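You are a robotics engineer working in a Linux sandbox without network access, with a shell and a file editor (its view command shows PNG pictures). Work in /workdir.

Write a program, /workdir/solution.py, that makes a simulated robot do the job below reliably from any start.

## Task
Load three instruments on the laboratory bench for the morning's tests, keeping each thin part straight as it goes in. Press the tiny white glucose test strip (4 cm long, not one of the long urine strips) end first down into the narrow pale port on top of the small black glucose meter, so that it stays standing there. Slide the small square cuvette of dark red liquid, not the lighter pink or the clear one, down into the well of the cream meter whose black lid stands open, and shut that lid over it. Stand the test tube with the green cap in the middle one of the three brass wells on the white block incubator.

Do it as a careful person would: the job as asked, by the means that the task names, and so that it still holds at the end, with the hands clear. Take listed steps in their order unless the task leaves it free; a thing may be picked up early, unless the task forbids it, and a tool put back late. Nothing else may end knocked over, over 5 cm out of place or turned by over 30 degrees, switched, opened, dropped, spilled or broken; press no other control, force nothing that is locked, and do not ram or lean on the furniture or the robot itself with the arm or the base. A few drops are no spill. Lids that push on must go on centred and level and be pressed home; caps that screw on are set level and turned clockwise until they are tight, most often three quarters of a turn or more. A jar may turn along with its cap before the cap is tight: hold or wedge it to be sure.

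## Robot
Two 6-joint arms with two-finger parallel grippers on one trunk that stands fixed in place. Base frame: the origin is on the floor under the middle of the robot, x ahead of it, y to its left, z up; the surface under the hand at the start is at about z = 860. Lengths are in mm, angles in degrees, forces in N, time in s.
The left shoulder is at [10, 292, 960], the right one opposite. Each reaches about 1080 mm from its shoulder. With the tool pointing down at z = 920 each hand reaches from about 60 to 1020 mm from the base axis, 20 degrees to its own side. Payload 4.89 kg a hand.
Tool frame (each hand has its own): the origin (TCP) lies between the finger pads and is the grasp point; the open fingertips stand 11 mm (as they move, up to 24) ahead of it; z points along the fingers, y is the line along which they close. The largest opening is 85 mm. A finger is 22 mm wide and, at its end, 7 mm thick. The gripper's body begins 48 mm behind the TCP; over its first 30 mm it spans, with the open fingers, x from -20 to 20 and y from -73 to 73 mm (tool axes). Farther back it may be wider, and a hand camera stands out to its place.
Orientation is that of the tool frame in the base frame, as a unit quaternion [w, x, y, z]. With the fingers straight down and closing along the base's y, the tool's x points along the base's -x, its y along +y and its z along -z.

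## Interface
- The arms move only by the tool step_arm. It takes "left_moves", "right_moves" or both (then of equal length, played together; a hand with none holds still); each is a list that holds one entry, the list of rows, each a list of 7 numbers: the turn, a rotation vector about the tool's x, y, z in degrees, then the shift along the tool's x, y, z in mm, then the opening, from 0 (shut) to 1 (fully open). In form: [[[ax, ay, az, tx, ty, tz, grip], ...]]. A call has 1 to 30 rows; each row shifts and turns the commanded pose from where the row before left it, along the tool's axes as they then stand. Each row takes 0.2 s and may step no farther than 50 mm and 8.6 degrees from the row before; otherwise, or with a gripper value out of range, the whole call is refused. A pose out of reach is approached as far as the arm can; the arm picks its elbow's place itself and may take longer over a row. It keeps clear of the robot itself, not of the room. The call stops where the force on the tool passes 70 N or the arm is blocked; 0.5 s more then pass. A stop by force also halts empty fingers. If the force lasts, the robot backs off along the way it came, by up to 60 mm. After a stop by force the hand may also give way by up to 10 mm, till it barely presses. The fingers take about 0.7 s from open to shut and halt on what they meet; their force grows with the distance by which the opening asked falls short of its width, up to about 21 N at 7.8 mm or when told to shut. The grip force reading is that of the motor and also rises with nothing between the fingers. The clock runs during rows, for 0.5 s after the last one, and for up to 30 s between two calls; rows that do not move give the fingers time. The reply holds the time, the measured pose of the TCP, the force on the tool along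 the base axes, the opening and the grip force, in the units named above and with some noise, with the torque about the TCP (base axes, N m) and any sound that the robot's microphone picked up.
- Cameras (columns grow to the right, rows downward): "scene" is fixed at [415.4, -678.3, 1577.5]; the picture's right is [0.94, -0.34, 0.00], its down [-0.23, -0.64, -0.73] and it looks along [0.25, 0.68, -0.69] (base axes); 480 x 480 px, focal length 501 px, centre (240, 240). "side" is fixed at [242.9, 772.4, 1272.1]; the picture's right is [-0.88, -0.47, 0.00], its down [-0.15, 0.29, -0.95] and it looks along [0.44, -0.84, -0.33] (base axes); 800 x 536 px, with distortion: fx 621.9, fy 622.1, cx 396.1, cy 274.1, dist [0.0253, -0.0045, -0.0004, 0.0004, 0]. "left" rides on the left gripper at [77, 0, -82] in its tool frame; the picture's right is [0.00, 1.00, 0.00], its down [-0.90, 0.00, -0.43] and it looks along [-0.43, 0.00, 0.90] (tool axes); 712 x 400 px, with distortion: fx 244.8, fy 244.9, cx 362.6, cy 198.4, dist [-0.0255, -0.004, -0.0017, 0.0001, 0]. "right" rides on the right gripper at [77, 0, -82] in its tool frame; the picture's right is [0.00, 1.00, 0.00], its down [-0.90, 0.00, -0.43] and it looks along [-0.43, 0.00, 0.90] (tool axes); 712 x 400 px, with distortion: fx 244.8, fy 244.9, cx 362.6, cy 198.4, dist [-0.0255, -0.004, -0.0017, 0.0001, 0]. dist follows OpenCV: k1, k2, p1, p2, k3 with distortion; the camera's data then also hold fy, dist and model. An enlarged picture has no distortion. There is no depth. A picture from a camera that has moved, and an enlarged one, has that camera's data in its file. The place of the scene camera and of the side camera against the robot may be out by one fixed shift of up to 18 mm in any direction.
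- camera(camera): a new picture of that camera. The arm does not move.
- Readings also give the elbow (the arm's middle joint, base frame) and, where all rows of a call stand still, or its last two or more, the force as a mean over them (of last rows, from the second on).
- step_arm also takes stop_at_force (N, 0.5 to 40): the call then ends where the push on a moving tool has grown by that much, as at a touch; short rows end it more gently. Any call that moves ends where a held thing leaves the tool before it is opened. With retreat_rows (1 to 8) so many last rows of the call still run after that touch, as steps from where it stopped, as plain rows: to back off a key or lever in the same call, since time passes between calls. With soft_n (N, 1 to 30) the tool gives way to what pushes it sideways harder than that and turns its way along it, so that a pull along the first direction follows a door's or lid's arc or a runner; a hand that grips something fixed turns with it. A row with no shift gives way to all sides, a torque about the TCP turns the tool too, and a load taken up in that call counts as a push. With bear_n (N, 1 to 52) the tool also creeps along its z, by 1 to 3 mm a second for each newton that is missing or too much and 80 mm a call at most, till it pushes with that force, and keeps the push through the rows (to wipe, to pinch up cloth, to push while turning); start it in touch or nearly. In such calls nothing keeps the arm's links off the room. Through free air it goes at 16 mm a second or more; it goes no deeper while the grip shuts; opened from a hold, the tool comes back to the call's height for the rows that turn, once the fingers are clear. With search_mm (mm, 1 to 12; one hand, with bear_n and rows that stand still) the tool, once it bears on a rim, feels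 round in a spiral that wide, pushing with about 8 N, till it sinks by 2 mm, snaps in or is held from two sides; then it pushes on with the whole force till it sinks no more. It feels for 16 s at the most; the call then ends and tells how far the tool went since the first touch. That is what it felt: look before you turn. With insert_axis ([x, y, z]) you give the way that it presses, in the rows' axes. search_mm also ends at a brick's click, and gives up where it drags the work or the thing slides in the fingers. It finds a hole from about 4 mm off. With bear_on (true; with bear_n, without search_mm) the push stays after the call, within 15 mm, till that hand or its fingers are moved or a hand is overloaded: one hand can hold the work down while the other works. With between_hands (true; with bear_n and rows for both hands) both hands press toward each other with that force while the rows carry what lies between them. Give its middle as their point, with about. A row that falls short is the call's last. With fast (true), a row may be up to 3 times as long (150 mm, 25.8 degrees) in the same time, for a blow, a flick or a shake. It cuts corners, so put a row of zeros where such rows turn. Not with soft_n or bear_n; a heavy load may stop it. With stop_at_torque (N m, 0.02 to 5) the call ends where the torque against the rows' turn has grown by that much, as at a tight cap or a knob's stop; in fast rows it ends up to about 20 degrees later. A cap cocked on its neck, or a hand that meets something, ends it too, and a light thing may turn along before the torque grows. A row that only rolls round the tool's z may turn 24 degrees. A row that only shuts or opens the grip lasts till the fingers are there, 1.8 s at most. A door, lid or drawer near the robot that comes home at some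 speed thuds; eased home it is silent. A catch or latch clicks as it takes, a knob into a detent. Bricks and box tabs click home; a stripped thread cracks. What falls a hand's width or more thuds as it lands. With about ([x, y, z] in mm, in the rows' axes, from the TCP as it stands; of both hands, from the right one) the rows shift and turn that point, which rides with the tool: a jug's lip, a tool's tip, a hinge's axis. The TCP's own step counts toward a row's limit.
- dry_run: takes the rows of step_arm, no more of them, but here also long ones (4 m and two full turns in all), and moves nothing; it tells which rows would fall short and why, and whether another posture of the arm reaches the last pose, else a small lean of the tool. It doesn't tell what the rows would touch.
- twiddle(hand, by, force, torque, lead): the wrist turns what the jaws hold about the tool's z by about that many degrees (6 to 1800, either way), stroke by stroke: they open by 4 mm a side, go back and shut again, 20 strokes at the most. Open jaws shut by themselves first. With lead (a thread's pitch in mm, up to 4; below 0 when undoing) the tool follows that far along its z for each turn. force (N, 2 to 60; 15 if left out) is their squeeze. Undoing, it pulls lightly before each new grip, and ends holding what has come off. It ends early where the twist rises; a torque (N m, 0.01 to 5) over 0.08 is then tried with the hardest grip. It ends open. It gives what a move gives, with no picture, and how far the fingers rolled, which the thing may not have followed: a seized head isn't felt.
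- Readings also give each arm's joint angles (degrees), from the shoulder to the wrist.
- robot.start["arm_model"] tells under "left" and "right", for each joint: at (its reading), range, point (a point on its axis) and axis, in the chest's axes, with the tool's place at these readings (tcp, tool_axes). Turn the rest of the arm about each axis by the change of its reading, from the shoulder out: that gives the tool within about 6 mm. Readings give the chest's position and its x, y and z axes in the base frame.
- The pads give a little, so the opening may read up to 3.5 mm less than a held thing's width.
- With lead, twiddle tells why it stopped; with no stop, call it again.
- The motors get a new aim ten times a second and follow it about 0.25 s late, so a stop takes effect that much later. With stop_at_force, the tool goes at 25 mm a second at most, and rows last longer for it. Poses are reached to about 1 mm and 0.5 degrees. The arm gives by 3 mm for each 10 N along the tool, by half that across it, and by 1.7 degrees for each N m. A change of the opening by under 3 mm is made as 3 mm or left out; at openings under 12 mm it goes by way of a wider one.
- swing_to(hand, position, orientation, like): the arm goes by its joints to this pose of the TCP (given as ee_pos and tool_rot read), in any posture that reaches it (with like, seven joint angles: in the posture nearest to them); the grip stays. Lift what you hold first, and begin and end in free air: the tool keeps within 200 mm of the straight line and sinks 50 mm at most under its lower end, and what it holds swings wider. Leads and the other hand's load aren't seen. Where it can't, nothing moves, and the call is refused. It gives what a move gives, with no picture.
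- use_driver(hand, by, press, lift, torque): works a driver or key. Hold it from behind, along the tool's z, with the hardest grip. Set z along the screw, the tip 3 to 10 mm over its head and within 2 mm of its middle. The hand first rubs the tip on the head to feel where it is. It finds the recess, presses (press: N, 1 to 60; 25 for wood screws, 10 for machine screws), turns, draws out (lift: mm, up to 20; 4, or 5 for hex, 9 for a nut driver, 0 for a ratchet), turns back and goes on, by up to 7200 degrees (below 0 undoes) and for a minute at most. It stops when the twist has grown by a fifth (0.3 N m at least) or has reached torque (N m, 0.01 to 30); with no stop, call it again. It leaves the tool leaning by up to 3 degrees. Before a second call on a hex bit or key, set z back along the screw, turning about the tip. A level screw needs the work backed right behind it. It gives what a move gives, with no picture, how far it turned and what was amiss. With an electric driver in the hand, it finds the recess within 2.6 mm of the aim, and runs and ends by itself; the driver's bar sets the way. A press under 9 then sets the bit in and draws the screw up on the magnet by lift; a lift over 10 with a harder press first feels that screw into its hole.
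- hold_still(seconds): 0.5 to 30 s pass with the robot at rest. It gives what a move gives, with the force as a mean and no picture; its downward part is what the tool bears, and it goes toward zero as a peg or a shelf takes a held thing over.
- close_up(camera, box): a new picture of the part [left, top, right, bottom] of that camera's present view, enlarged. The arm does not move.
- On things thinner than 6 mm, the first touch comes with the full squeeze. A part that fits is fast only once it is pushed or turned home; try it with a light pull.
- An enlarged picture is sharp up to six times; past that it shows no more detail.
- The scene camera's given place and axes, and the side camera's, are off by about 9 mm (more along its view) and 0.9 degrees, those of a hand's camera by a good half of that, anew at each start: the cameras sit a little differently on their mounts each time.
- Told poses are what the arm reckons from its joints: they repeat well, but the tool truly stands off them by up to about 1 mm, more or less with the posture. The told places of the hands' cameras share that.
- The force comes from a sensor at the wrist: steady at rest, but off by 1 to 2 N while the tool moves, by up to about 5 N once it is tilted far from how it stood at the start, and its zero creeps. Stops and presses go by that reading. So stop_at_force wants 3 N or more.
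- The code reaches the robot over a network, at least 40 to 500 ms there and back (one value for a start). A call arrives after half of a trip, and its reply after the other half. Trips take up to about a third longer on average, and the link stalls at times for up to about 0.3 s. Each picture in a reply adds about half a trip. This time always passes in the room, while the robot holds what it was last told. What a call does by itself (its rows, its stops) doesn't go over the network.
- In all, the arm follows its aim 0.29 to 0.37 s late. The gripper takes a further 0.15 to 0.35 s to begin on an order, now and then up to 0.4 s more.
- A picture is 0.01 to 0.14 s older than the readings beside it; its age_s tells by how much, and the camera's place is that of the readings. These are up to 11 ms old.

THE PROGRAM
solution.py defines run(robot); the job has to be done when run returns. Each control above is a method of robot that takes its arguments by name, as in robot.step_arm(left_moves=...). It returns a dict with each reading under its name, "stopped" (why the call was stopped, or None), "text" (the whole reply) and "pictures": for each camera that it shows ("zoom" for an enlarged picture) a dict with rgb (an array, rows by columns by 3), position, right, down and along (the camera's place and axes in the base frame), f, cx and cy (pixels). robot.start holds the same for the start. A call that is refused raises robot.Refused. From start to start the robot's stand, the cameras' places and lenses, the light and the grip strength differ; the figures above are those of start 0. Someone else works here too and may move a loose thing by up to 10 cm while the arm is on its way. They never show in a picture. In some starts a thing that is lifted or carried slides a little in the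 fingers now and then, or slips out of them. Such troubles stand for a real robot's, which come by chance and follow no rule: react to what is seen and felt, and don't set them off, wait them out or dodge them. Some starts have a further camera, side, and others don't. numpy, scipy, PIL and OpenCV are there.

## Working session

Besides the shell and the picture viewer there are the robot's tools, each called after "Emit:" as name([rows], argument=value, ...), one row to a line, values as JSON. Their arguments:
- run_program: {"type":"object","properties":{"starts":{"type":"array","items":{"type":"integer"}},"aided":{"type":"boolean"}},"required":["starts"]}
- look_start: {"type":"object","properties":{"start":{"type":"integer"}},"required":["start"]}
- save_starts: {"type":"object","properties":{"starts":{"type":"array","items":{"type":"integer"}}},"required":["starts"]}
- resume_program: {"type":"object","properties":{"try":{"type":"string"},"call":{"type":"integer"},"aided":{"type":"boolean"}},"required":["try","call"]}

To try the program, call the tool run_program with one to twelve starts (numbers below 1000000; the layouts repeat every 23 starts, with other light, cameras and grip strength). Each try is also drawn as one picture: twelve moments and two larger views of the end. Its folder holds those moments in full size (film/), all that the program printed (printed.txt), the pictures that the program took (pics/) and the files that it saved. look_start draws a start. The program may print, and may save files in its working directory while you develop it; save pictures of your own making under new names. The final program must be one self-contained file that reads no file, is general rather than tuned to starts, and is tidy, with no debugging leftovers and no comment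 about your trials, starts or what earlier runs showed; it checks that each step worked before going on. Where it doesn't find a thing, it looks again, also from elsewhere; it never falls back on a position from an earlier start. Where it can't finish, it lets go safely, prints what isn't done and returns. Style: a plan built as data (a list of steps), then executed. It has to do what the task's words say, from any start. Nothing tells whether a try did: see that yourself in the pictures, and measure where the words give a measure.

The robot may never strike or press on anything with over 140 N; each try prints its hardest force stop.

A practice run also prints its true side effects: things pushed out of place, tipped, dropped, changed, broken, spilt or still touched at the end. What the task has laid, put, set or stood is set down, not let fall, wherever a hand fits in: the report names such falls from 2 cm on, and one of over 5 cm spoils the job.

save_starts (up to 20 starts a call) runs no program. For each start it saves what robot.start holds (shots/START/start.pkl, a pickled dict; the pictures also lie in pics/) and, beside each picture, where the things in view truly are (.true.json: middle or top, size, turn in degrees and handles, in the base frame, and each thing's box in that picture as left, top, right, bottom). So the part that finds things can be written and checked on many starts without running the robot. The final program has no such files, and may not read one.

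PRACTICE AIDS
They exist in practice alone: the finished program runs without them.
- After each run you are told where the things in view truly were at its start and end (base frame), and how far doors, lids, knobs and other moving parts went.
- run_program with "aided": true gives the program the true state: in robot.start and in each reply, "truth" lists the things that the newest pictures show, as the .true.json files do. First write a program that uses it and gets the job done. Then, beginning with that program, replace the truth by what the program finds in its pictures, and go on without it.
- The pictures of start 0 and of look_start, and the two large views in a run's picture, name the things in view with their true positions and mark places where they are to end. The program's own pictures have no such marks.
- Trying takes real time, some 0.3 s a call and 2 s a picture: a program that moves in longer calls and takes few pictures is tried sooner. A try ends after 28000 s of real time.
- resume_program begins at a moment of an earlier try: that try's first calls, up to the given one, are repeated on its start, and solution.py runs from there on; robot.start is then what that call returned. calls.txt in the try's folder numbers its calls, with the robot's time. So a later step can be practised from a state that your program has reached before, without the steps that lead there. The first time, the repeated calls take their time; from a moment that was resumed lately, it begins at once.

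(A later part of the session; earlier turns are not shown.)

```bash
cd /workdir; mkdir -p dev; cat > dev/tab.py <<'E'
import pickle, json, glob, sys
def truth(s):
    th={}
    for f in glob.glob(f'/workdir/shots/{s}/pics/*.true.json'):
        for t in json.load(open(f))['things']:
            th[(t['name'],tuple(t.get('centre',t.get('top'))))]=t
    return list(th.values())
if __name__=='__main__':
  for s in range(40):
    d=pickle.load(open(f'shots/{s}/start.pkl','rb'))
    th=truth(s)
    def g(n):
        for t in th:
            if t['name']==n: return '%s y%.0f'%([round(v) for v in t.get('centre',t.get('top'))],t.get('yaw',0)) if 'pivot' not in t else str((t['pivot'],t['axis'],t['now']))
    print(s,'strip',g('glucose strip'),'port',g('glucose meter strip port'),'cuv',g('sample cuvette'),'well',g('haemoglobin meter cuvette well'),'tube',g('reagent tube'),'inc',g('block incubator middle well'), g('haemoglobin meter lid'))
  for s in range(40):
    d=pickle.load(open(f'shots/{s}/start.pkl','rb'))
    print(s,d['left_ee_pos'],d['right_ee_pos'],d['left_tool_rot'],d['chest position'],[(c,p['rgb'].shape[:2],p['f']) for c,p in d['pictures'].items()], d['pictures']['scene']['position'])
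E
python3 dev/tab.py
```

```text
0 strip [690, -380, 884] y-90 port [610, -420, 920] y-90 cuv [610, -60, 888] y-90 well [905, -80, 932] y-90 tube [600, 450, 915] y-90 inc [905, 150, 948] y-90 ([948.0, -80.0, 932.0], [0.0, 1.0, 0.0], 95.0)
1 strip [640, -430, 884] y-90 port [560, -470, 920] y-90 cuv [560, -110, 888] y-90 well [855, -130, 932] y-90 tube [550, 400, 915] y-90 inc [855, 100, 948] y-90 ([898.0, -130.0, 932.0], [0.0, 1.0, 0.0], 95.0)
2 strip [640, -380, 884] y-90 port [560, -420, 920] y-90 cuv [560, -60, 888] y-90 well [855, -80, 932] y-90 tube [550, 450, 915] y-90 inc [855, 150, 948] y-90 ([898.0, -80.0, 932.0], [0.0, 1.0, 0.0], 95.0)
3 strip [690, -380, 884] y-90 port [610, -420, 920] y-90 cuv [610, -60, 888] y-90 well [905, -80, 932] y-90 tube [600, 450, 915] y-90 inc [905, 150, 948] y-90 ([948.0, -80.0, 932.0], [0.0, 1.0, 0.0], 95.0)
4 strip [640, -430, 884] y-90 port [560, -470, 920] y-90 cuv [560, -110, 888] y-90 well [855, -130, 932] y-90 tube [550, 400, 915] y-90 inc [855, 100, 948] y-90 ([898.0, -130.0, 932.0], [0.0, 1.0, 0.0], 95.0)
5 strip [640, -380, 884] y-90 port [560, -420, 920] y-90 cuv [560, -60, 888] y-90 well [855, -80, 932] y-90 tube [550, 450, 915] y-90 inc [855, 150, 948] y-90 ([898.0, -80.0, 932.0], [0.0, 1.0, 0.0], 95.0)
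6 strip [690, -380, 884] y-90 port [610, -420, 920] y-90 cuv [610, -60, 888] y-90 well [905, -80, 932] y-90 tube [600, 450, 915] y-90 inc [905, 150, 948] y-90 ([948.0, -80.0, 932.0], [0.0, 1.0, 0.0], 95.0)
7 strip [640, -430, 884] y-90 port [560, -470, 920] y-90 cuv [560, -110, 888] y-90 well [855, -130, 932] y-90 tube [550, 400, 915] y-90 inc [855, 100, 948] y-90 ([898.0, -130.0, 932.0], [0.0, 1.0, 0.0], 95.0)
8 strip [640, -380, 884] y-90 port [560, -420, 920] y-90 cuv [560, -60, 888] y-90 well [855, -80, 932] y-90 tube [550, 450, 915] y-90 inc [855, 150, 948] y-90 ([898.0, -80.0, 932.0], [0.0, 1.0, 0.0], 95.0)
9 strip [690, -380, 884] y-90 port [610, -420, 920] y-90 cuv [610, -60, 888] y-90 well [905, -80, 932] y-90 tube [600, 450, 915] y-90 inc [905, 150, 948] y-90 ([948.0, -80.0, 932.0], [0.0, 1.0, 0.0], 95.0)
10 strip [640, -430, 884] y-90 port [560, -470, 920] y-90 cuv [560, -110, 888] y-90 well [855, -130, 932] y-90 tube [550, 400, 915] y-90 inc [855, 100, 948] y-90 ([898.0, -130.0, 932.0], [0.0, 1.0, 0.0], 95.0)
11 strip [640, -380, 884] y-90 port [560, -420, 920] y-90 cuv [560, -60, 888] y-90 well [855, -80, 932] y-90 tube [550, 450, 915] y-90 inc [855, 150, 948] y-90 ([898.0, -80.0, 932.0], [0.0, 1.0, 0.0], 95.0)
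12 strip [690, -380, 884] y-90 port [610, -420, 920] y-90 cuv [610, -60, 888] y-90 well [905, -80, 932] y-90 tube [600, 450, 915] y-90 inc [905, 150, 948] y-90 ([948.0, -80.0, 932.0], [0.0, 1.0, 0.0], 95.0)
13 strip [640, -430, 884] y-90 port [560, -470, 920] y-90 cuv [560, -110, 888] y-90 well [855, -130, 932] y-90 tube [550, 400, 915] y-90 inc [855, 100, 948] y-90 ([898.0, -130.0, 932.0], [0.0, 1.0, 0.0], 95.0)
14 strip [640, -380, 884] y-90 port [560, -420, 920] y-90 cuv [560, -60, 888] y-90 well [855, -80, 932] y-90 tube [550, 450, 915] y-90 inc [855, 150, 948] y-90 ([898.0, -80.0, 932.0], [0.0, 1.0, 0.0], 95.0)
15 strip [640, -380, 884] y-90 port [560, -420, 920] y-90 cuv [560, -60, 888] y-90 well [855, -80, 932] y-90 tube [550, 450, 915] y-90 inc [855, 150, 948] y-90 ([898.0, -80.0, 932.0], [0.0, 1.0, 0.0], 95.0)
16 strip [640, -380, 884] y-90 port [560, -420, 920] y-90 cuv [560, -60, 888] y-90 well [855, -80, 932] y-90 tube [550, 450, 915] y-90 inc [855, 150, 948] y-90 ([898.0, -80.0, 932.0], [0.0, 1.0, 0.0], 95.0)
17 strip [640, -380, 884] y-90 port [560, -420, 920] y-90 cuv [560, -60, 888] y-90 well [855, -80, 932] y-90 tube [550, 450, 915] y-90 inc [855, 150, 948] y-90 ([898.0, -80.0, 932.0], [0.0, 1.0, 0.0], 95.0)
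18 strip [640, -380, 884] y-90 port [560, -420, 920] y-90 cuv [560, -60, 888] y-90 well [855, -80, 932] y-90 tube [550, 450, 915] y-90 inc [855, 150, 948] y-90 ([898.0, -80.0, 932.0], [0.0, 1.0, 0.0], 95.0)
19 strip [640, -380, 884] y-90 port [560, -420, 920] y-90 cuv [560, -60, 888] y-90 well [855, -80, 932] y-90 tube [550, 450, 915] y-90 inc [855, 150, 948] y-90 ([898.0, -80.0, 932.0], [0.0, 1.0, 0.0], 95.0)
20 strip [640, -380, 884] y-90 port [560, -420, 920] y-90 cuv [560, -60, 888] y-90 well [855, -80, 932] y-90 tube [550, 450, 915] y-90 inc [855, 150, 948] y-90 ([898.0, -80.0, 932.0], [0.0, 1.0, 0.0], 95.0)
21 strip [640, -380, 884] y-90 port [560, -420, 920] y-90 cuv [560, -60, 888] y-90 well [855, -80, 932] y-90 tube [550, 450, 915] y-90 inc [855, 150, 948] y-90 ([898.0, -80.0, 932.0], [0.0, 1.0, 0.0], 95.0)
22 strip [640, -380, 884] y-90 port [560, -420, 920] y-90 cuv [560, -60, 888] y-90 well [855, -80, 932] y-90 tube [550, 450, 915] y-90 inc [855, 150, 948] y-90 ([898.0, -80.0, 932.0], [0.0, 1.0, 0.0], 95.0)
23 strip [690, -380, 884] y-90 port [610, -420, 920] y-90 cuv [610, -60, 888] y-90 well [905, -80, 932] y-90 tube [600, 450, 915] y-90 inc [905, 150, 948] y-90 ([948.0, -80.0, 932.0], [0.0, 1.0, 0.0], 95.0)
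24 strip [640, -430, 884] y-90 port [560, -470, 920] y-90 cuv [560, -110, 888] y-90 well [855, -130, 932] y-90 tube [550, 400, 915] y-90 inc [855, 100, 948] y-90 ([898.0, -130.0, 932.0], [0.0, 1.0, 0.0], 95.0)
25 strip [640, -380, 884] y-90 port [560, -420, 920] y-90 cuv [560, -60, 888] y-90 well [855, -80, 932] y-90 tube [550, 450, 915] y-90 inc [855, 150, 948] y-90 ([898.0, -80.0, 932.0], [0.0, 1.0, 0.0], 95.0)
26 strip [690, -380, 884] y-90 port [610, -420, 920] y-90 cuv [610, -60, 888] y-90 well [905, -80, 932] y-90 tube [600, 450, 915] y-90 inc [905, 150, 948] y-90 ([948.0, -80.0, 932.0], [0.0, 1.0, 0.0], 95.0)
27 strip [640, -430, 884] y-90 port [560, -470, 920] y-90 cuv [560, -110, 888] y-90 well [855, -130, 932] y-90 tube [550, 400, 915] y-90 inc [855, 100, 948] y-90 ([898.0, -130.0, 932.0], [0.0, 1.0, 0.0], 95.0)
28 strip [640, -380, 884] y-90 port [560, -420, 920] y-90 cuv [560, -60, 888] y-90 well [855, -80, 932] y-90 tube [550, 450, 915] y-90 inc [855, 150, 948] y-90 ([898.0, -80.0, 932.0], [0.0, 1.0, 0.0], 95.0)
29 strip [690, -380, 884] y-90 port [610, -420, 920] y-90 cuv [610, -60, 888] y-90 well [905, -80, 932] y-90 tube [600, 450, 915] y-90 inc [905, 150, 948] y-90 ([948.0, -80.0, 932.0], [0.0, 1.0, 0.0], 95.0)
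30 strip [640, -430, 884] y-90 port [560, -470, 920] y-90 cuv [560, -110, 888] y-90 well [855, -130, 932] y-90 tube [550, 400, 915] y-90 inc [855, 100, 948] y-90 ([898.0, -130.0, 932.0], [0.0, 1.0, 0.0], 95.0)
31 strip [640, -380, 884] y-90 port [560, -420, 920] y-90 cuv [560, -60, 888] y-90 well [855, -80, 932] y-90 tube [550, 450, 915] y-90 inc [855, 150, 948] y-90 ([898.0, -80.0, 932.0], [0.0, 1.0, 0.0], 95.0)
32 strip [690, -380, 884] y-90 port [610, -420, 920] y-90 cuv [610, -60, 888] y-90 well [905, -80, 932] y-90 tube [600, 450, 915] y-90 inc [905, 150, 948] y-90 ([948.0, -80.0, 932.0], [0.0, 1.0, 0.0], 95.0)
33 strip [640, -430, 884] y-90 port [560, -470, 920] y-90 cuv [560, -110, 888] y-90 well [855, -130, 932] y-90 tube [550, 400, 915] y-90 inc [855, 100, 948] y-90 ([898.0, -130.0, 932.0], [0.0, 1.0, 0.0], 95.0)
34 strip [640, -380, 884] y-90 port [560, -420, 920] y-90 cuv [560, -60, 888] y-90 well [855, -80, 932] y-90 tube [550, 450, 915] y-90 inc [855, 150, 948] y-90 ([898.0, -80.0, 932.0], [0.0, 1.0, 0.0], 95.0)
35 strip [690, -380, 884] y-90 port [610, -420, 920] y-90 cuv [610, -60, 888] y-90 well [905, -80, 932] y-90 tube [600, 450, 915] y-90 inc [905, 150, 948] y-90 ([948.0, -80.0, 932.0], [0.0, 1.0, 0.0], 95.0)
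36 strip [640, -430, 884] y-90 port [560, -470, 920] y-90 cuv [560, -110, 888] y-90 well [855, -130, 932] y-90 tube [550, 400, 915] y-90 inc [855, 100, 948] y-90 ([898.0, -130.0, 932.0], [0.0, 1.0, 0.0], 95.0)
37 strip [640, -380, 884] y-90 port [560, -420, 920] y-90 cuv [560, -60, 888] y-90 well [855, -80, 932] y-90 tube [550, 450, 915] y-90 inc [855, 150, 948] y-90 ([898.0, -80.0, 932.0], [0.0, 1.0, 0.0], 95.0)
38 strip [640, -380, 884] y-90 port [560, -420, 920] y-90 cuv [560, -60, 888] y-90 well [855, -80, 932] y-90 tube [550, 450, 915] y-90 inc [855, 150, 948] y-90 ([898.0, -80.0, 932.0], [0.0, 1.0, 0.0], 95.0)
39 strip [640, -380, 884] y-90 port [560, -420, 920] y-90 cuv [560, -60, 888] y-90 well [855, -80, 932] y-90 tube [550, 450, 915] y-90 inc [855, 150, 948] y-90 ([898.0, -80.0, 932.0], [0.0, 1.0, 0.0], 95.0)
0 [458.8, 119.2, 1184.4] [423.8, -212.8, 1260.3] [0.0, 0.001, 1.0, 0.0] [0.1, -0.0, 960.0] [('scene', (480, 480), 500.8), ('right', (400, 712), 244.8), ('left', (400, 712), 244.8), ('side', (536, 800), 621.9)] [ 415.4 -678.3 1577.5]
1 [381.8, 70.4, 1243.5] [452.6, -330.8, 1267.3] [0.0, 0.0, 1.0, 0.0] [0.0, -0.0, 960.2] [('scene', (480, 480), 504.4), ('right', (400, 712), 244.8), ('left', (400, 712), 244.8), ('side', (536, 800), 725.5)] [ 211.6  585.7 1572.1]
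2 [376.7, 91.5, 1273.6] [516.5, -218.3, 1212.3] [-0.001, 0.002, 1.0, 0.0] [-0.1, 0.1, 959.9] [('scene', (480, 480), 436.8), ('right', (400, 712), 244.8), ('left', (400, 712), 244.8), ('side', (536, 800), 633.4)] [ 419.7  671.5 1652.5]
3 [460.3, 114.0, 1173.4] [497.1, -258.5, 1176.6] [0.0, 0.001, 1.0, 0.0] [-0.0, -0.0, 960.0] [('scene', (480, 480), 495.6), ('right', (400, 712), 244.8), ('left', (400, 712), 244.8), ('side', (536, 800), 725.5)] [ 540.8 -556.7 1753.2]
4 [366.6, 127.5, 1253.3] [460.6, -319.8, 1215.9] [0.0, -0.001, 1.0, 0.0] [0.1, 0.1, 960.0] [('scene', (480, 480), 659.4), ('right', (400, 712), 244.8), ('left', (400, 712), 244.8), ('side', (536, 800), 725.5)] [1.100e+00 8.661e+02 1.666e+03]
5 [459.0, 119.3, 1218.4] [537.5, -277.9, 1182.5] [0.0, 0.0, 1.0, 0.0] [0.0, -0.1, 960.1] [('scene', (480, 480), 594.8), ('right', (400, 712), 244.8), ('left', (400, 712), 244.8), ('side', (536, 800), 721.4)] [ 448.   851.4 1985.6]
6 [451.9, 142.3, 1199.5] [433.1, -193.6, 1260.0] [-0.002, -0.001, 1.0, 0.001] [-0.1, 0.1, 960.0] [('scene', (480, 480), 659.4), ('right', (400, 712), 244.8), ('left', (400, 712), 244.8), ('side', (536, 800), 706.3)] [ 423.7 -795.5 1988. ]
7 [447.4, 159.6, 1247.4] [492.9, -267.0, 1201.1] [0.0, 0.0, 1.0, 0.0] [0.0, -0.0, 960.0] [('scene', (480, 480), 476.3), ('right', (400, 712), 244.8), ('left', (400, 712), 244.8), ('side', (536, 800), 694.8)] [ 530.9 -647.6 1724.1]
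8 [540.3, 149.8, 1172.5] [499.2, -254.4, 1195.5] [0.0, 0.0, 1.0, 0.0] [0.0, -0.1, 960.1] [('scene', (480, 480), 635.9), ('right', (400, 712), 244.8), ('left', (400, 712), 244.8), ('side', (536, 800), 643.1)] [ 253.2  683.8 1542.3]
9 [530.8, 180.5, 1180.1] [496.2, -260.2, 1231.9] [0.0, 0.0, 1.0, -0.001] [-0.0, -0.1, 960.1] [('scene', (480, 480), 487.8), ('right', (400, 712), 244.8), ('left', (400, 712), 244.8), ('side', (536, 800), 620.5)] [ 648.3 -700.5 1614.8]
10 [446.0, 158.3, 1229.1] [420.1, -221.0, 1262.3] [-0.002, 0.0, 1.0, 0.001] [0.0, -0.1, 960.0] [('scene', (480, 480), 659.4), ('right', (400, 712), 244.8), ('left', (400, 712), 244.8), ('side', (536, 800), 576.9)] [  195.2 -1014.   1710.6]
11 [365.5, 131.0, 1255.1] [505.8, -330.4, 1246.3] [0.0, 0.0, 1.0, 0.0] [0.0, 0.2, 959.9] [('scene', (480, 480), 659.4), ('right', (400, 712), 244.8), ('left', (400, 712), 244.8), ('side', (536, 800), 581.0)] [ 280.6 1391.8 1911.5]
12 [447.7, 155.9, 1202.0] [493.1, -266.8, 1177.8] [-0.001, 0.001, 1.0, 0.0] [-0.1, 0.0, 960.1] [('scene', (480, 480), 429.4), ('right', (400, 712), 244.8), ('left', (400, 712), 244.8), ('side', (536, 800), 725.5)] [ 492.2  580.5 1749.2]
13 [466.1, 90.0, 1183.1] [538.2, -403.1, 1225.8] [0.001, 0.0, 1.0, 0.0] [0.0, -0.2, 960.1] [('scene', (480, 480), 659.4), ('right', (400, 712), 244.8), ('left', (400, 712), 244.8), ('side', (536, 800), 681.7)] [ 397.9 -911.7 1931.3]
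14 [455.3, 133.8, 1230.5] [505.5, -241.4, 1229.9] [0.0, 0.0, 1.0, 0.0] [-0.1, -0.0, 959.9] [('scene', (480, 480), 498.4), ('right', (400, 712), 244.8), ('left', (400, 712), 244.8), ('side', (536, 800), 725.5)] [ 671.8 -653.2 1672.9]
15 [463.4, 102.0, 1192.7] [436.5, -186.3, 1230.6] [0.0, 0.0, 1.0, -0.001] [0.0, 0.2, 960.0] [('scene', (480, 480), 535.4), ('right', (400, 712), 244.8), ('left', (400, 712), 244.8), ('side', (536, 800), 580.9)] [ 307.9 -699.3 1508.6]
16 [462.1, 107.1, 1176.1] [503.0, -249.0, 1235.7] [0.0, 0.0, 1.0, 0.0] [0.1, 0.0, 960.0] [('scene', (480, 480), 515.8), ('right', (400, 712), 244.8), ('left', (400, 712), 244.8), ('side', (536, 800), 725.5)] [ 405.4 -698.7 1568.8]
17 [375.3, 100.0, 1266.1] [425.7, -208.8, 1253.0] [0.0, 0.0, 1.0, 0.0] [-0.0, 0.1, 959.9] [('scene', (480, 480), 485.2), ('right', (400, 712), 244.8), ('left', (400, 712), 244.8), ('side', (536, 800), 595.0)] [ 480.9 -675.8 1627.1]
18 [526.9, 192.1, 1191.4] [508.7, -235.1, 1217.7] [0.0, 0.004, 1.0, 0.001] [0.1, -0.2, 960.1] [('scene', (480, 480), 497.1), ('right', (400, 712), 244.8), ('left', (400, 712), 244.8), ('side', (536, 800), 725.5)] [ 654.8 -568.3 1757.5]
19 [364.8, 131.5, 1257.2] [499.1, -253.7, 1223.8] [0.0, 0.001, 1.0, 0.0] [0.2, -0.0, 960.0] [('scene', (480, 480), 441.4), ('right', (400, 712), 244.8), ('left', (400, 712), 244.8), ('side', (536, 800), 725.5)] [ 461.2  700.4 1632.2]
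20 [377.0, 92.2, 1242.8] [488.0, -275.6, 1204.4] [0.0, 0.0, 1.0, 0.0] [0.0, -0.0, 960.0] [('scene', (480, 480), 426.3), ('right', (400, 712), 244.8), ('left', (400, 712), 244.8), ('side', (536, 800), 725.5)] [ 436.   626.  1706.1]
21 [449.2, 152.7, 1246.0] [495.5, -262.1, 1210.6] [0.0, 0.0, 1.0, 0.0] [0.0, -0.0, 960.0] [('scene', (480, 480), 433.3), ('right', (400, 712), 244.8), ('left', (400, 712), 244.8), ('side', (536, 800), 682.4)] [ 503.5  680.9 1666.4]
22 [513.7, 223.9, 1169.5] [510.1, -232.4, 1175.9] [-0.001, 0.001, 1.0, 0.0] [-0.0, 0.0, 960.0] [('scene', (480, 480), 659.4), ('right', (400, 712), 244.8), ('left', (400, 712), 244.8), ('side', (536, 800), 627.7)] [   2.5 -823.9 1749. ]
23 [444.1, 166.1, 1226.2] [535.1, -287.5, 1169.7] [0.0, 0.001, 1.0, 0.0] [-0.0, 0.1, 960.0] [('scene', (480, 480), 487.2), ('right', (400, 712), 244.8), ('left', (400, 712), 244.8), ('side', (536, 800), 570.3)] [ 553.4 -525.  1781.3]
24 [377.2, 88.6, 1270.5] [498.0, -331.9, 1256.1] [0.0, 0.001, 1.0, 0.0] [-0.2, 0.0, 960.0] [('scene', (480, 480), 488.7), ('right', (400, 712), 244.8), ('left', (400, 712), 244.8), ('side', (536, 800), 704.0)] [ 518.4 -782.  1558.3]
25 [535.3, 167.4, 1176.1] [511.0, -229.9, 1191.0] [0.0, 0.0, 1.0, 0.0] [-0.0, -0.1, 960.1] [('scene', (480, 480), 503.2), ('right', (400, 712), 244.8), ('left', (400, 712), 244.8), ('side', (536, 800), 712.6)] [ 689.7 -648.6 1676.5]
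26 [550.1, 233.8, 1169.5] [488.2, -275.0, 1184.2] [0.001, 0.001, 1.0, 0.0] [-0.0, -0.1, 960.1] [('scene', (480, 480), 485.3), ('right', (400, 712), 244.8), ('left', (400, 712), 244.8), ('side', (536, 800), 725.5)] [ 626.8 -694.4 1621.2]
27 [376.3, 95.7, 1266.5] [489.1, -273.3, 1231.4] [0.001, 0.0, 1.0, -0.001] [-0.1, -0.0, 960.0] [('scene', (480, 480), 526.3), ('right', (400, 712), 244.8), ('left', (400, 712), 244.8), ('side', (536, 800), 582.4)] [ 345.  -763.8 1511.2]
28 [560.8, 237.0, 1189.0] [468.2, -309.1, 1202.0] [0.0, 0.0, 1.0, 0.0] [-0.2, -0.1, 960.1] [('scene', (480, 480), 488.5), ('right', (400, 712), 244.8), ('left', (400, 712), 244.8), ('side', (536, 800), 725.5)] [ 600.5 -707.9 1604.6]
29 [533.8, 171.0, 1174.5] [477.3, -294.9, 1244.5] [0.0, -0.001, 1.0, 0.0] [-0.0, 0.1, 959.9] [('scene', (480, 480), 484.2), ('right', (400, 712), 244.8), ('left', (400, 712), 244.8), ('side', (536, 800), 725.5)] [ 586.6 -547.8 1768.3]
30 [450.8, 149.0, 1238.5] [466.1, -311.0, 1246.7] [0.0, -0.002, 1.0, -0.001] [0.0, 0.1, 959.9] [('scene', (480, 480), 488.2), ('right', (400, 712), 244.8), ('left', (400, 712), 244.8), ('side', (536, 800), 674.5)] [ 632.2 -747.7 1620.1]
31 [376.0, 95.7, 1271.4] [425.1, -210.1, 1247.7] [0.0, 0.0, 1.0, 0.0] [0.0, 0.1, 959.9] [('scene', (480, 480), 445.2), ('right', (400, 712), 244.8), ('left', (400, 712), 244.8), ('side', (536, 800), 725.5)] [ 360.2  599.7 1702.8]
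32 [528.9, 185.8, 1189.3] [474.4, -298.8, 1172.7] [0.0, 0.0, 1.0, 0.0] [0.0, 0.0, 959.9] [('scene', (480, 480), 481.9), ('right', (400, 712), 244.8), ('left', (400, 712), 244.8), ('side', (536, 800), 593.0)] [ 592.4 -610.4 1712.7]
33 [463.9, 99.1, 1188.3] [482.3, -286.1, 1208.0] [0.0, 0.001, 1.0, 0.0] [-0.2, -0.0, 960.2] [('scene', (480, 480), 494.8), ('right', (400, 712), 244.8), ('left', (400, 712), 244.8), ('side', (536, 800), 647.1)] [ 642.  -774.6 1582.7]
34 [452.7, 141.1, 1200.1] [420.0, -219.9, 1247.0] [0.0, 0.001, 1.0, 0.001] [-0.1, 0.1, 959.8] [('scene', (480, 480), 509.7), ('right', (400, 712), 244.8), ('left', (400, 712), 244.8), ('side', (536, 800), 725.5)] [ 392.9 -737.8 1498.4]
35 [435.1, 189.1, 1233.8] [485.3, -279.8, 1173.1] [0.001, 0.0, 1.0, 0.0] [-0.0, 0.0, 960.0] [('scene', (480, 480), 523.0), ('right', (400, 712), 244.8), ('left', (400, 712), 244.8), ('side', (536, 800), 648.6)] [ 219.1  646.1 1517.7]
36 [447.6, 157.9, 1206.7] [570.4, -355.8, 1201.8] [-0.001, -0.001, 1.0, 0.0] [0.0, 0.1, 960.0] [('scene', (480, 480), 417.1), ('right', (400, 712), 244.8), ('left', (400, 712), 244.8), ('side', (536, 800), 725.5)] [ 598.7  527.2 1777.8]
37 [533.5, 172.0, 1183.4] [587.2, -366.2, 1173.2] [0.0, 0.0, 1.0, 0.0] [-0.1, -0.1, 959.9] [('scene', (480, 480), 497.9), ('right', (400, 712), 244.8), ('left', (400, 712), 244.8), ('side', (536, 800), 725.5)] [ 364.   733.1 1545.6]
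38 [457.6, 125.4, 1179.1] [477.5, -293.2, 1252.0] [-0.001, 0.0, 1.0, 0.001] [-0.1, 0.2, 959.9] [('scene', (480, 480), 499.3), ('right', (400, 712), 244.8), ('left', (400, 712), 244.8), ('side', (536, 800), 641.7)] [ 668.4 -685.3 1634.2]
39 [540.0, 150.9, 1173.6] [475.0, -297.6, 1258.1] [0.0, 0.0, 1.0, -0.001] [-0.1, 0.1, 960.2] [('scene', (480, 480), 502.2), ('right', (400, 712), 244.8), ('left', (400, 712), 244.8), ('side', (536, 800), 725.5)] [ 679.9 -598.2 1729. ]
```

```bash
cd /workdir; python3 - <<'E'
import cv2, numpy as np
ims=[]
for s in [1,2,3,4,15,16,17,22]:
    a=cv2.imread(f'shots/{s}/pics/000_right.png')[150:]; b=cv2.imread(f'shots/{s}/pics/000_left.png')[150:]
    ims.append(np.hstack([a,b]))
cv2.imwrite('pics/m1.png',np.vstack(ims[:4])); cv2.imwrite('pics/m2.png',np.vstack(ims[4:]))
E
```

```text
(no output)
```

View /workdir/pics/m1.png

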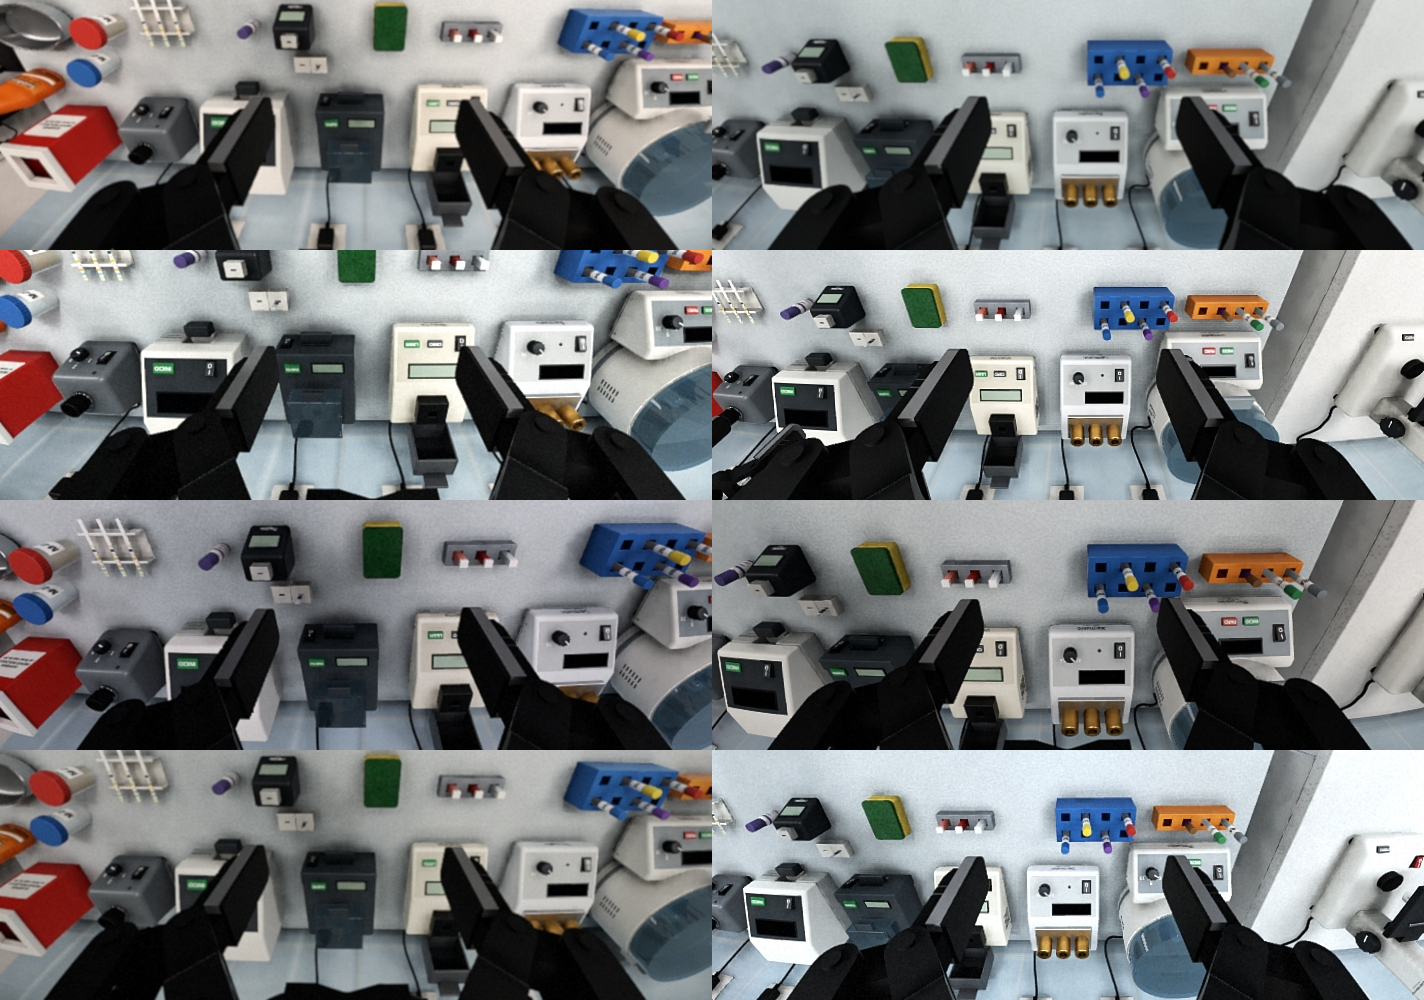

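View /workdir/pics/m2.png

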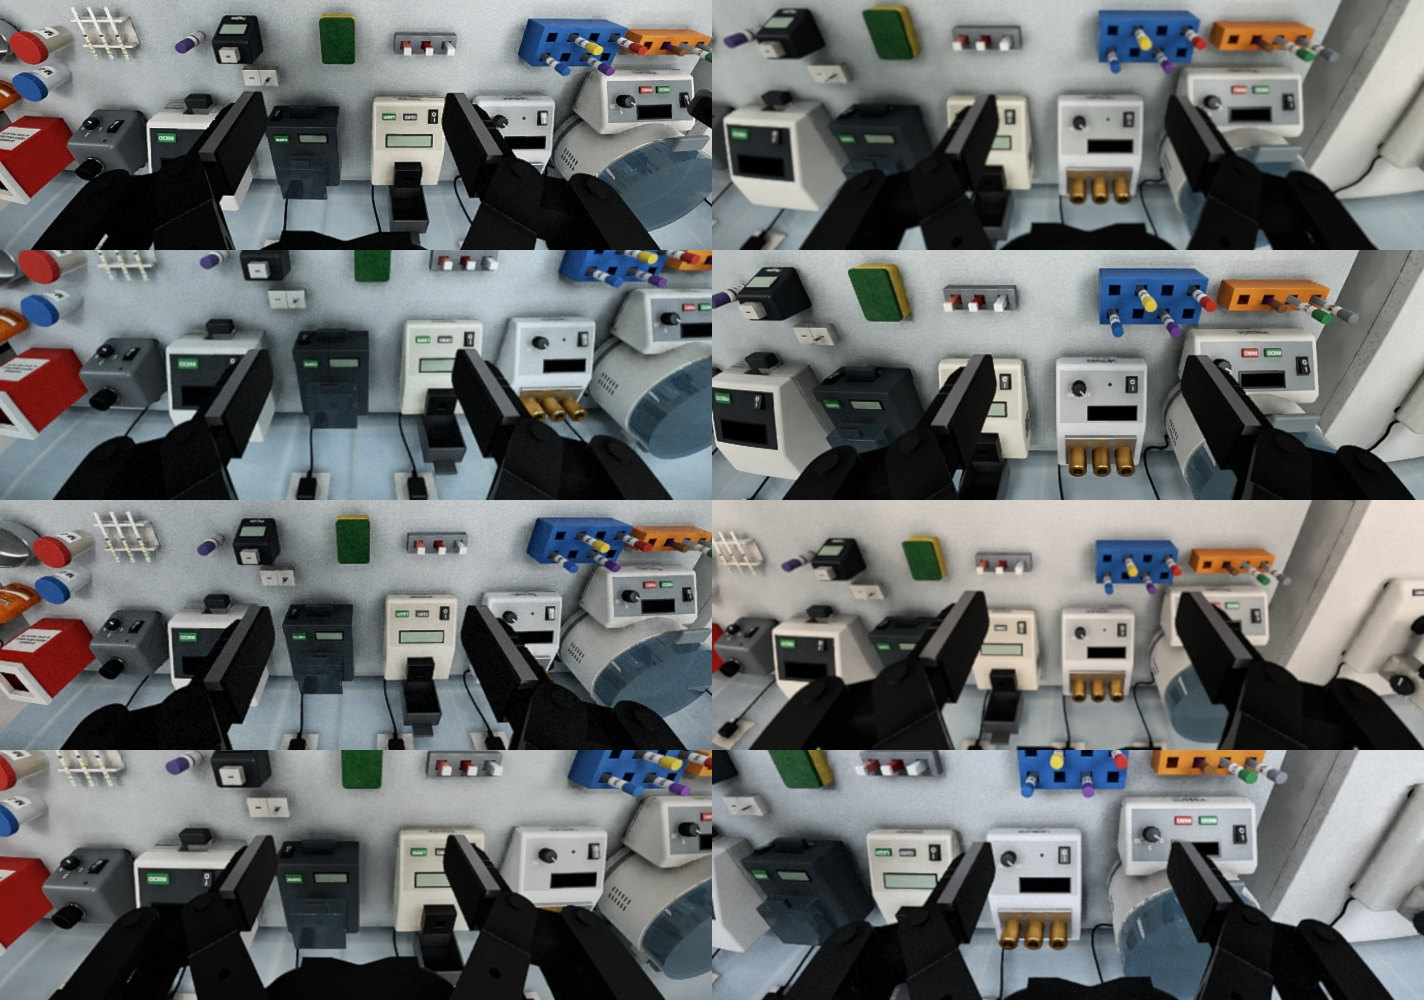

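```bash
cd /workdir; cat > dev/base0.py <<'E'
import pickle, time
import numpy as np, cv2
from scipy.spatial.transform import Rotation as Rot

DOWN = np.diag([-1.0, 1.0, -1.0])
def rz(d): return Rot.from_euler('z', d, degrees=True).as_matrix()
def ry(d): return Rot.from_euler('y', d, degrees=True).as_matrix()
def rx(d): return Rot.from_euler('x', d, degrees=True).as_matrix()

class Bot:
    def __init__(s, robot):
        s.robot = robot; s.last = robot.start; s.log = []
        s.grip = {h: min(1, s.last[h + '_opening'] / 85) for h in ('left', 'right')}
    def pose(s, h):
        w, x, y, z = s.last[h + '_tool_rot']
        return np.array(s.last[h + '_ee_pos'], float), Rot.from_quat([x, y, z, w]).as_matrix()
    def rows(s, h, p1, R1=None, step=45, turn=8, n=None):
        p0, R0 = s.pose(h)
        R1 = R0 if R1 is None else R1
        rv = Rot.from_matrix(R0.T @ R1).as_rotvec(degrees=True)
        d = np.array(p1, float) - p0
        n = n or max(1, int(np.ceil(max(np.linalg.norm(d) / step, np.linalg.norm(rv) / turn))))
        out = []; R = R0
        for i in range(n):
            out.append([*(rv / n), *(R.T @ d / n), s.grip[h]])
            R = R @ Rot.from_rotvec(rv / n, degrees=True).as_matrix()
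        return [[float(v) for v in r] for r in out]
    def send(s, h, rows, **kw):
        for i in range(0, len(rows), 30):
            s.last = s.robot.step_arm(**{h + '_moves': [rows[i:i + 30]]}, **kw)
            if s.last['stopped']: break
        r = s.last
        print(h, 't', r['clock'], r[h + '_ee_pos'], r[h + '_tool_rot'], 'F', r[h + '_ft_force'], 'open', r[h + '_opening'], r[h + '_grasp_force'], r['stopped'], list(r.get('pictures', {})))
        return r
    def move(s, h, p, R=None, step=45, turn=8, **kw):
        return s.send(h, s.rows(h, p, R, step, turn) + [[0, 0, 0, 0, 0, 0, s.grip[h]]], **kw)
    def jaw(s, h, mm):
        s.grip[h] = float(np.clip(mm / 85, 0, 1))
        return s.send(h, [[0, 0, 0, 0, 0, 0, s.grip[h]]] * 2)
    def keep(s, name, h, r, cam):
        pic = r['pictures'][cam]
        s.log.append(dict(name=name, hand=h, pic=pic, read={k: v for k, v in r.items() if k != 'pictures'}, last={k: v for k, v in s.last.items() if k != 'pictures'}))
        cv2.imwrite(name + '.png', pic['rgb'][..., ::-1])
        pickle.dump(s.log, open('log.pkl', 'wb'))
        return pic
    def shot(s, name, h):
        r = s.robot.camera(camera=h)
        return s.keep(name, h, r, h)
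    def zoom(s, name, h, pt, half=60):
        c = s.cam(h); v = np.array(pt) - c[0]
        u = c[1].T @ v
        x, y = 362.6 + 244.8 * u[0] / u[2], 198.4 + 244.8 * u[1] / u[2]
        r = s.robot.close_up(camera=h, box=[int(x - half), int(y - half), int(x + half), int(y + half)])
        return s.keep(name, h, r, 'zoom')
    def cam(s, h):
        p, R = s.pose(h)
        C = np.array([[0, -.9028, -.43], [1, 0, 0], [0, -.43, .9028]])
        return p + R @ np.array([77, 0, -82.]), R @ C
def find(r, name):
    for t in r['truth']:
        if t['name'] == name: return t
E
cat dev/base0.py - > solution.py <<'E'

def run(robot):
    b = Bot(robot)
    print(type(robot.start['truth']), str(robot.start['truth'])[:300])
    strip = np.array([690, -380, 904.]); port = np.array([610, -420, 920.])
    r = b.move('right', [640, -400, 1020], DOWN)
    print(r['text']); print(list(r))
    b.shot('a0', 'right')
    r = robot.camera(camera='right'); print(r['text'], list(r))
    p = b.zoom('a1', 'right', strip - [0, 0, 20], 40); print({k: (v if k != 'rgb' else v.shape) for k, v in p.items()})
    p = b.zoom('a2', 'right', port, 60); print({k: (v if k != 'rgb' else v.shape) for k, v in p.items()})
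    print(b.log[-1]['read'])
    b.move('right', [690, -380, 960], DOWN)
    b.shot('a3', 'right')
    b.zoom('a4', 'right', strip - [0, 0, 20], 60)
    b.move('right', [690, -380, 1000], rz(-90) @ DOWN)
    b.move('right', [690, -380, 960], rz(-90) @ DOWN)
    b.shot('a5', 'right')
    b.zoom('a6', 'right', strip - [0, 0, 20], 60)
    b.move('right', [610, -420, 980], rz(-90) @ DOWN)
    b.zoom('a7', 'right', port, 60)
    b.move('right', [610, -60, 1050], DOWN)
    b.move('right', [610, -60, 970], DOWN)
    b.shot('b0', 'right')
    b.zoom('b1', 'right', [610, -60, 895], 80)
    b.move('right', [780, -80, 1020], DOWN)
    b.shot('b2', 'right')
    b.zoom('b3', 'right', [930, -80, 960], 80)
    b.move('right', [500, -300, 1100], DOWN)
    b.move('left', [600, 450, 1040], DOWN)
    b.shot('c0', 'left')
    b.zoom('c1', 'left', [600, 450, 930], 80)
    b.move('left', [800, 150, 1040], DOWN)
    b.shot('c2', 'left')
    b.zoom('c3', 'left', [905, 150, 940], 60)
    b.move('left', [600, 150, 1150], ry(-60) @ DOWN)
    b.shot('c4', 'left')
    b.move('left', [600, 0, 1150], ry(-60) @ DOWN)
    b.shot('c5', 'left')
E
```

```text
(no output)
```

Emit:
run_program(starts=[0], aided=true)

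```text
start 0: the program crashed; ended at 18 s after 21 calls; force stops 0; side effects: none; picture: runs/003_start0/film.png
truly, at the start (base frame, mm): glucose strip middle [690.0, -380.0, 884.0], turned -90.0 degrees; glucose meter strip port top [610.0, -420.0, 920.0], turned -90.0 degrees; sample cuvette middle [610.0, -60.0, 888.0], turned -90.0 degrees; haemoglobin meter cuvette well top [905.0, -80.0, 932.0], turned -90.0 degrees; haemoglobin meter lid middle [986.0, -80.0, 977.0], turned to 95.0 degrees (shut 0.0, open 95.0); reagent tube middle [600.0, 450.0, 915.0], turned -90.0 degrees; block incubator middle well top [905.0, 150.0, 948.0], turned -90.0 degrees; blood tube middle [580.0, 200.0, 915.0], turned -90.0 degrees; blood tube middle [620.0, 160.0, 915.0], turned -90.0 degrees; blood tube middle [580.0, 280.0, 915.0], turned -90.0 degrees; blood tube middle [620.0, 240.0, 915.0], turned -90.0 degrees; sample rack middle [600.0, 220.0, 885.0], turned -90.0 degrees; blank cuvette middle [610.0, -20.0, 888.0], turned -90.0 degrees; cuvette stand middle [610.0, -60.0, 870.0], turned -90.0 degrees; control cuvette middle [610.0, -100.0, 888.0], turned -90.0 degrees; block incubator heat dial middle [768.0, 108.0, 919.0], turned to 0.0 degrees (shut 0.0, open 90.0)
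truly, at the end (base frame, mm): glucose strip middle [690.0, -380.0, 884.0], turned -90.0 degrees; glucose meter strip port top [610.0, -420.0, 920.0], turned -90.0 degrees; sample cuvette middle [610.0, -60.0, 888.0], turned -90.0 degrees; haemoglobin meter cuvette well top [905.0, -80.0, 932.0], turned -90.0 degrees; haemoglobin meter lid middle [986.0, -80.0, 977.0], turned to 95.0 degrees (shut 0.0, open 95.0); reagent tube middle [600.0, 450.0, 915.0], turned -90.0 degrees; block incubator middle well top [905.0, 150.0, 948.0], turned -90.0 degrees; haemoglobin meter zero key middle [769.0, -80.0, 902.0], slid to -0.0 (shut 0.0, open 2.0); haemoglobin meter read key middle [769.0, -125.0, 902.0], slid to -0.0 (shut 0.0, open 2.0); haemoglobin meter power switch middle [768.0, -30.0, 903.0], turned to -0.0 degrees (shut 0.0, open 24.0); haemoglobin meter middle [850.0, -80.0, 906.0], turned -90.0 degrees; block incubator heat dial middle [768.0, 108.0, 919.0], turned to 0.0 degrees (shut 0.0, open 90.0); control cuvette middle [610.0, -100.0, 888.0], turned -90.0 degrees; blank cuvette middle [610.0, -20.0, 888.0], turned -90.0 degrees; cuvette stand middle [610.0, -60.0, 870.0], turned -90.0 degrees; haemoglobin meter plug middle [1038.0, -140.0, 1050.0], turned -90.0 degrees
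truly, parts that move: haemoglobin meter lid turns from 0 (shut) to 95 (open) degrees: 95 at the start, 95 to 95 on the way, 95 at the end; block incubator heat dial turns from 0 (shut) to 90 (open) degrees: 0 at the start, 0 to 0 on the way, 0 at the end; label printer power switch turns from 0 (shut) to 24 (open) degrees: -0 at the start, -0 to -0 on the way, -0 at the end; label printer print key slides from 0 (shut) to 2 (open) mm: -0 at the start, -0 to -0 on the way, -0 at the end; urine strip reader power switch turns from 0 (shut) to 24 (open) degrees: -0 at the start, -0 to -0 on the way, -0 at the end; urine strip reader start key slides from 0 (shut) to 2 (open) mm: -0 at the start, -0 to -0 on the way, -0 at the end; haemoglobin meter zero key slides from 0 (shut) to 2 (open) mm: -0 at the start, -0 to -0 on the way, -0 at the end; haemoglobin meter power switch turns from 0 (shut) to 24 (open) degrees: -0 at the start, -0 to -0 on the way, -0 at the end
ivot': [770.0, -366.0, 902.0], 'now': -0.0, 'shut_open': [0.0, 24.0]}, {'name': 'control dropper', 'centre': [600.0, -510.0, 890.0], 'size': [24.0, 24.0, 60.0], 'yaw': -90.0, 'tilt': 0, 'foot_top_z': [860.0, 920.0]}, {'name': 'label printer print key', 'centre': [800.0, -350.0, 937.0], 'handles': [[800.0, -350.0, 940.0]], 'moves': 'slides', 'axis': [0.0, 0.0, -1.0], 'now': -0.0, 'shut_open': [0.0, 2.0]}, {'name': 'urine strip reader power switch', 'centre': [796.0, -500.0, 944.0], 'handles': [[794.0, -500.0, 947.0]], 'moves': 'turns', 'axis': [0.0, 1.0, 0.0], 'pivot': [798.0, -500.0, 942.0], 'now': -0.0, 'shut_open': [0.0, 24.0]}, {'name': 'sponge', 'centre': [600.0, -230.0, 876.0], 'corners': [[555.0, -260.0, 863.0], [645.0, -260.0, 863.0], [645.0, -200.0, 863.0], [555.0, -200.0, 889.0]], 'top_z': 892.0}, {'name':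 'urine strip reader start key', 'centre': [797.0, -590.0, 944.0], 'handles': [[796.0, -590.0, 946.0]], 'moves': 'slides', 'axis': [0.4, 0.0, -0.92], 'now': -0.0, 'shut_open': [0.0, 2.0]}]}
right t 4.7 [690.1, -380.4, 960.5] [-0.001, 0.0, 1.0, 0.0] F [-0.1, -0.1, 0.4] open 85.3 0.1 None []
right t 8.3 [690.0, -380.3, 999.4] [0.0, 0.707, 0.707, 0.001] F [0.2, 0.1, 0.3] open 85.3 0.1 None []
right t 9.4 [689.9, -380.0, 960.8] [0.0, 0.706, 0.708, 0.001] F [-0.1, 0.5, 0.2] open 85.3 0.0 None []
right t 11.3 [609.3, -419.6, 979.6] [0.001, 0.706, 0.708, 0.002] F [0.7, 0.7, -0.3] open 85.3 0.3 None []
right t 14.8 [612.5, -59.7, 1048.1] [-0.004, 0.004, 1.0, -0.003] F [0.8, -0.4, -0.6] open 85.3 0.0 None []
right t 16.1 [610.2, -60.0, 970.4] [0.002, -0.001, 1.0, 0.0] F [-0.2, 0.3, 0.7] open 85.3 0.1 None []
right t 18.2 [779.7, -80.4, 1019.5] [0.002, -0.001, 1.0, 0.0] F [0.3, 0.7, -0.3] open 85.3 0.0 None []
Traceback (most recent call last):
  File "solution.py", line 89, in run
    b.zoom('b3', 'right', [930, -80, 960], 80)
    ~~~~~~^^^^^^^^^^^^^^^^^^^^^^^^^^^^^^^^^^^^
  File "solution.py", line 53, in zoom
    r = s.robot.close_up(camera=h, box=[int(x - half), int(y - half), int(x + half), int(y + half)])
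Refused: 434 is not a number from 0 to 400
```

```bash
cd /workdir; ls runs/003_start0 runs/003_start0/pics; cut -c1-420 runs/003_start0/printed.txt | head -60; cat runs/003_start0/calls.txt | cut -c1-150 | head -8
```

```text
runs/003_start0:
a0.png
a1.png
a2.png
a3.png
a4.png
a5.png
a6.png
a7.png
b0.png
b1.png
b2.png
calls.txt
film
film.png
log.pkl
pics
printed.txt
solution.py

runs/003_start0/pics:
000_left.json
000_left.png
000_right.json
000_right.png
000_scene.json
000_scene.png
000_side.json
000_side.png
002_right.json
002_right.png
003_right.json
003_right.png
004_zoom.json
004_zoom.png
005_zoom.json
005_zoom.png
007_right.json
007_right.png
008_zoom.json
008_zoom.png
012_right.json
012_right.png
013_zoom.json
013_zoom.png
015_zoom.json
015_zoom.png
019_right.json
019_right.png
020_zoom.json
020_zoom.png
022_right.json
022_right.png
<class 'list'> [{'name': 'glucose strip', 'centre': [690.0, -380.0, 884.0], 'size': [7.0, 2.0, 40.0], 'yaw': -90.0, 'tilt': 0, 'foot_top_z': [864.0, 904.0]}, {'name': 'glucose meter strip port', 'top': [610.0, -420.0, 920.0], 'size': [8.0, 2.0], 'yaw': -90.0}, {'name': 'sample cuvette', 'centre': [610.0, -60.0, 88
right t 2.8 [640.1, -399.7, 1019.7] [-0.001, 0.0, 1.0, 0.0] F [-0.1, 0.0, 0.3] open 85.3 0.1 None []
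clock: 2.8
left_ee_pos: [458.9, 119.2, 1184.4]
left_tool_rot: [0.0, 0.001, 1.0, 0.0]
left_ft_force: [-0.1, 0.2, 0.4]
left_moment: [-0.03, -0.03, 0.0]
left_opening: 85.3
left_grasp_force: 0.1
left_joint angles: [21.5, -1.1, 0.0, 85.0, 83.9, 90.0, 21.4]
left_elbow: [49.9, 417.0, 1384.9]
right_ee_pos: [640.1, -399.7, 1019.7]
right_tool_rot: [-0.001, 0.0, 1.0, 0.0]
right_ft_force: [-0.1, 0.0, 0.3]
right_moment: [0.0, -0.01, 0.0]
right_opening: 85.3
right_grasp_force: 0.1
right_joint angles: [-11.4, 12.2, 0.0, 94.7, 106.8, 90.0, -11.3]
right_elbow: [149.0, -431.0, 1375.0]
right joints allow a turn about the tool's z of: [180.0, -160.0]
chest position: [0.1, -0.0, 960.0]
chest axes: [[1.0, 0.0, 0.0001], [0.0, 1.0, 0.0], [-0.0001, 0.0, 1.0]]
['stopped', 'text', 'clock', 'left_ee_pos', 'left_tool_rot', 'left_ft_force', 'left_moment', 'left_opening', 'left_grasp_force', 'left_joint angles', 'left_elbow', 'right_ee_pos', 'right_tool_rot', 'right_ft_force', 'right_moment', 'right_opening', 'right_grasp_force', 'right_joint angles', 'right_elbow', "right joints allow a turn about the tool's z of", 'chest position', 'chest axes', 'truth', 'pictures']
taken ['stopped', 'text', 'taken', 'truth', 'pictures']
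{'position': array([ 563.1, -399.8, 1101.7]), 'right': array([-4.e-04,  1.e+00,  7.e-04]), 'down': array([9.028e-01, 1.000e-04, 4.299e-01]), 'along': array([ 4.299e-01,  9.000e-04, -9.028e-01]), 'f': 1214.2, 'cx': 264.1, 'cy': 95.9, 'age_s': 0.13, 'rgb': (398, 712, 3)}
{'position': array([ 563.2, -399.8, 1101.7]), 'right': array([-5.e-04,  1.e+00,  7.e-04]), 'down': array([9.028e-01, 1.000e-04, 4.300e-01]), 'along': array([ 4.300e-01,  9.000e-04, -9.028e-01]), 'f': 806.3, 'cx': 447.7, 'cy': 355.8, 'age_s': 0.127, 'rgb': (398, 712, 3)}
{'stopped': None, 'text': '3.29 times; it has an f, cx and cy of its own', '3.29 times; it has an f, cx and cy of its own': '', 'truth': [{'name': 'glucose strip', 'centre': [690.0, -380.0, 884.0], 'size': [7.0, 2.0, 40.0], 'yaw': -90.0, 'tilt': 0, 'foot_top_z': [864.0, 904.0]}, {'name': 'glucose meter strip port', 'top': [610.0, -420.0, 920.0], 'size': [8.0, 2.0], 'yaw': -90.0}, {'name': 'sample cuvette', 'centre': 
right t 4.7 [690.1, -380.4, 960.5] [-0.001, 0.0, 1.0, 0.0] F [-0.1, -0.1, 0.4] open 85.3 0.1 None []
right t 8.3 [690.0, -380.3, 999.4] [0.0, 0.707, 0.707, 0.001] F [0.2, 0.1, 0.3] open 85.3 0.1 None []
right t 9.4 [689.9, -380.0, 960.8] [0.0, 0.706, 0.708, 0.001] F [-0.1, 0.5, 0.2] open 85.3 0.0 None []
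right t 11.3 [609.3, -419.6, 979.6] [0.001, 0.706, 0.708, 0.002] F [0.7, 0.7, -0.3] open 85.3 0.3 None []
right t 14.8 [612.5, -59.7, 1048.1] [-0.004, 0.004, 1.0, -0.003] F [0.8, -0.4, -0.6] open 85.3 0.0 None []
right t 16.1 [610.2, -60.0, 970.4] [0.002, -0.001, 1.0, 0.0] F [-0.2, 0.3, 0.7] open 85.3 0.1 None []
right t 18.2 [779.7, -80.4, 1019.5] [0.002, -0.001, 1.0, 0.0] F [0.3, 0.7, -0.3] open 85.3 0.0 None []
Traceback (most recent call last):
  File "solution.py", line 89, in run
    b.zoom('b3', 'right', [930, -80, 960], 80)
    ~~~~~~^^^^^^^^^^^^^^^^^^^^^^^^^^^^^^^^^^^^
  File "solution.py", line 53, in zoom
    r = s.robot.close_up(camera=h, box=[int(x - half), int(y - half), int(x + half), int(y + half)])
Refused: 434 is not a number from 0 to 400
1 2.8 s step_arm
2 2.9 s camera
3 3.0 s camera
4 3.1 s close_up
5 3.2 s close_up
6 4.7 s step_arm
7 4.7 s camera
8 4.9 s close_up
```

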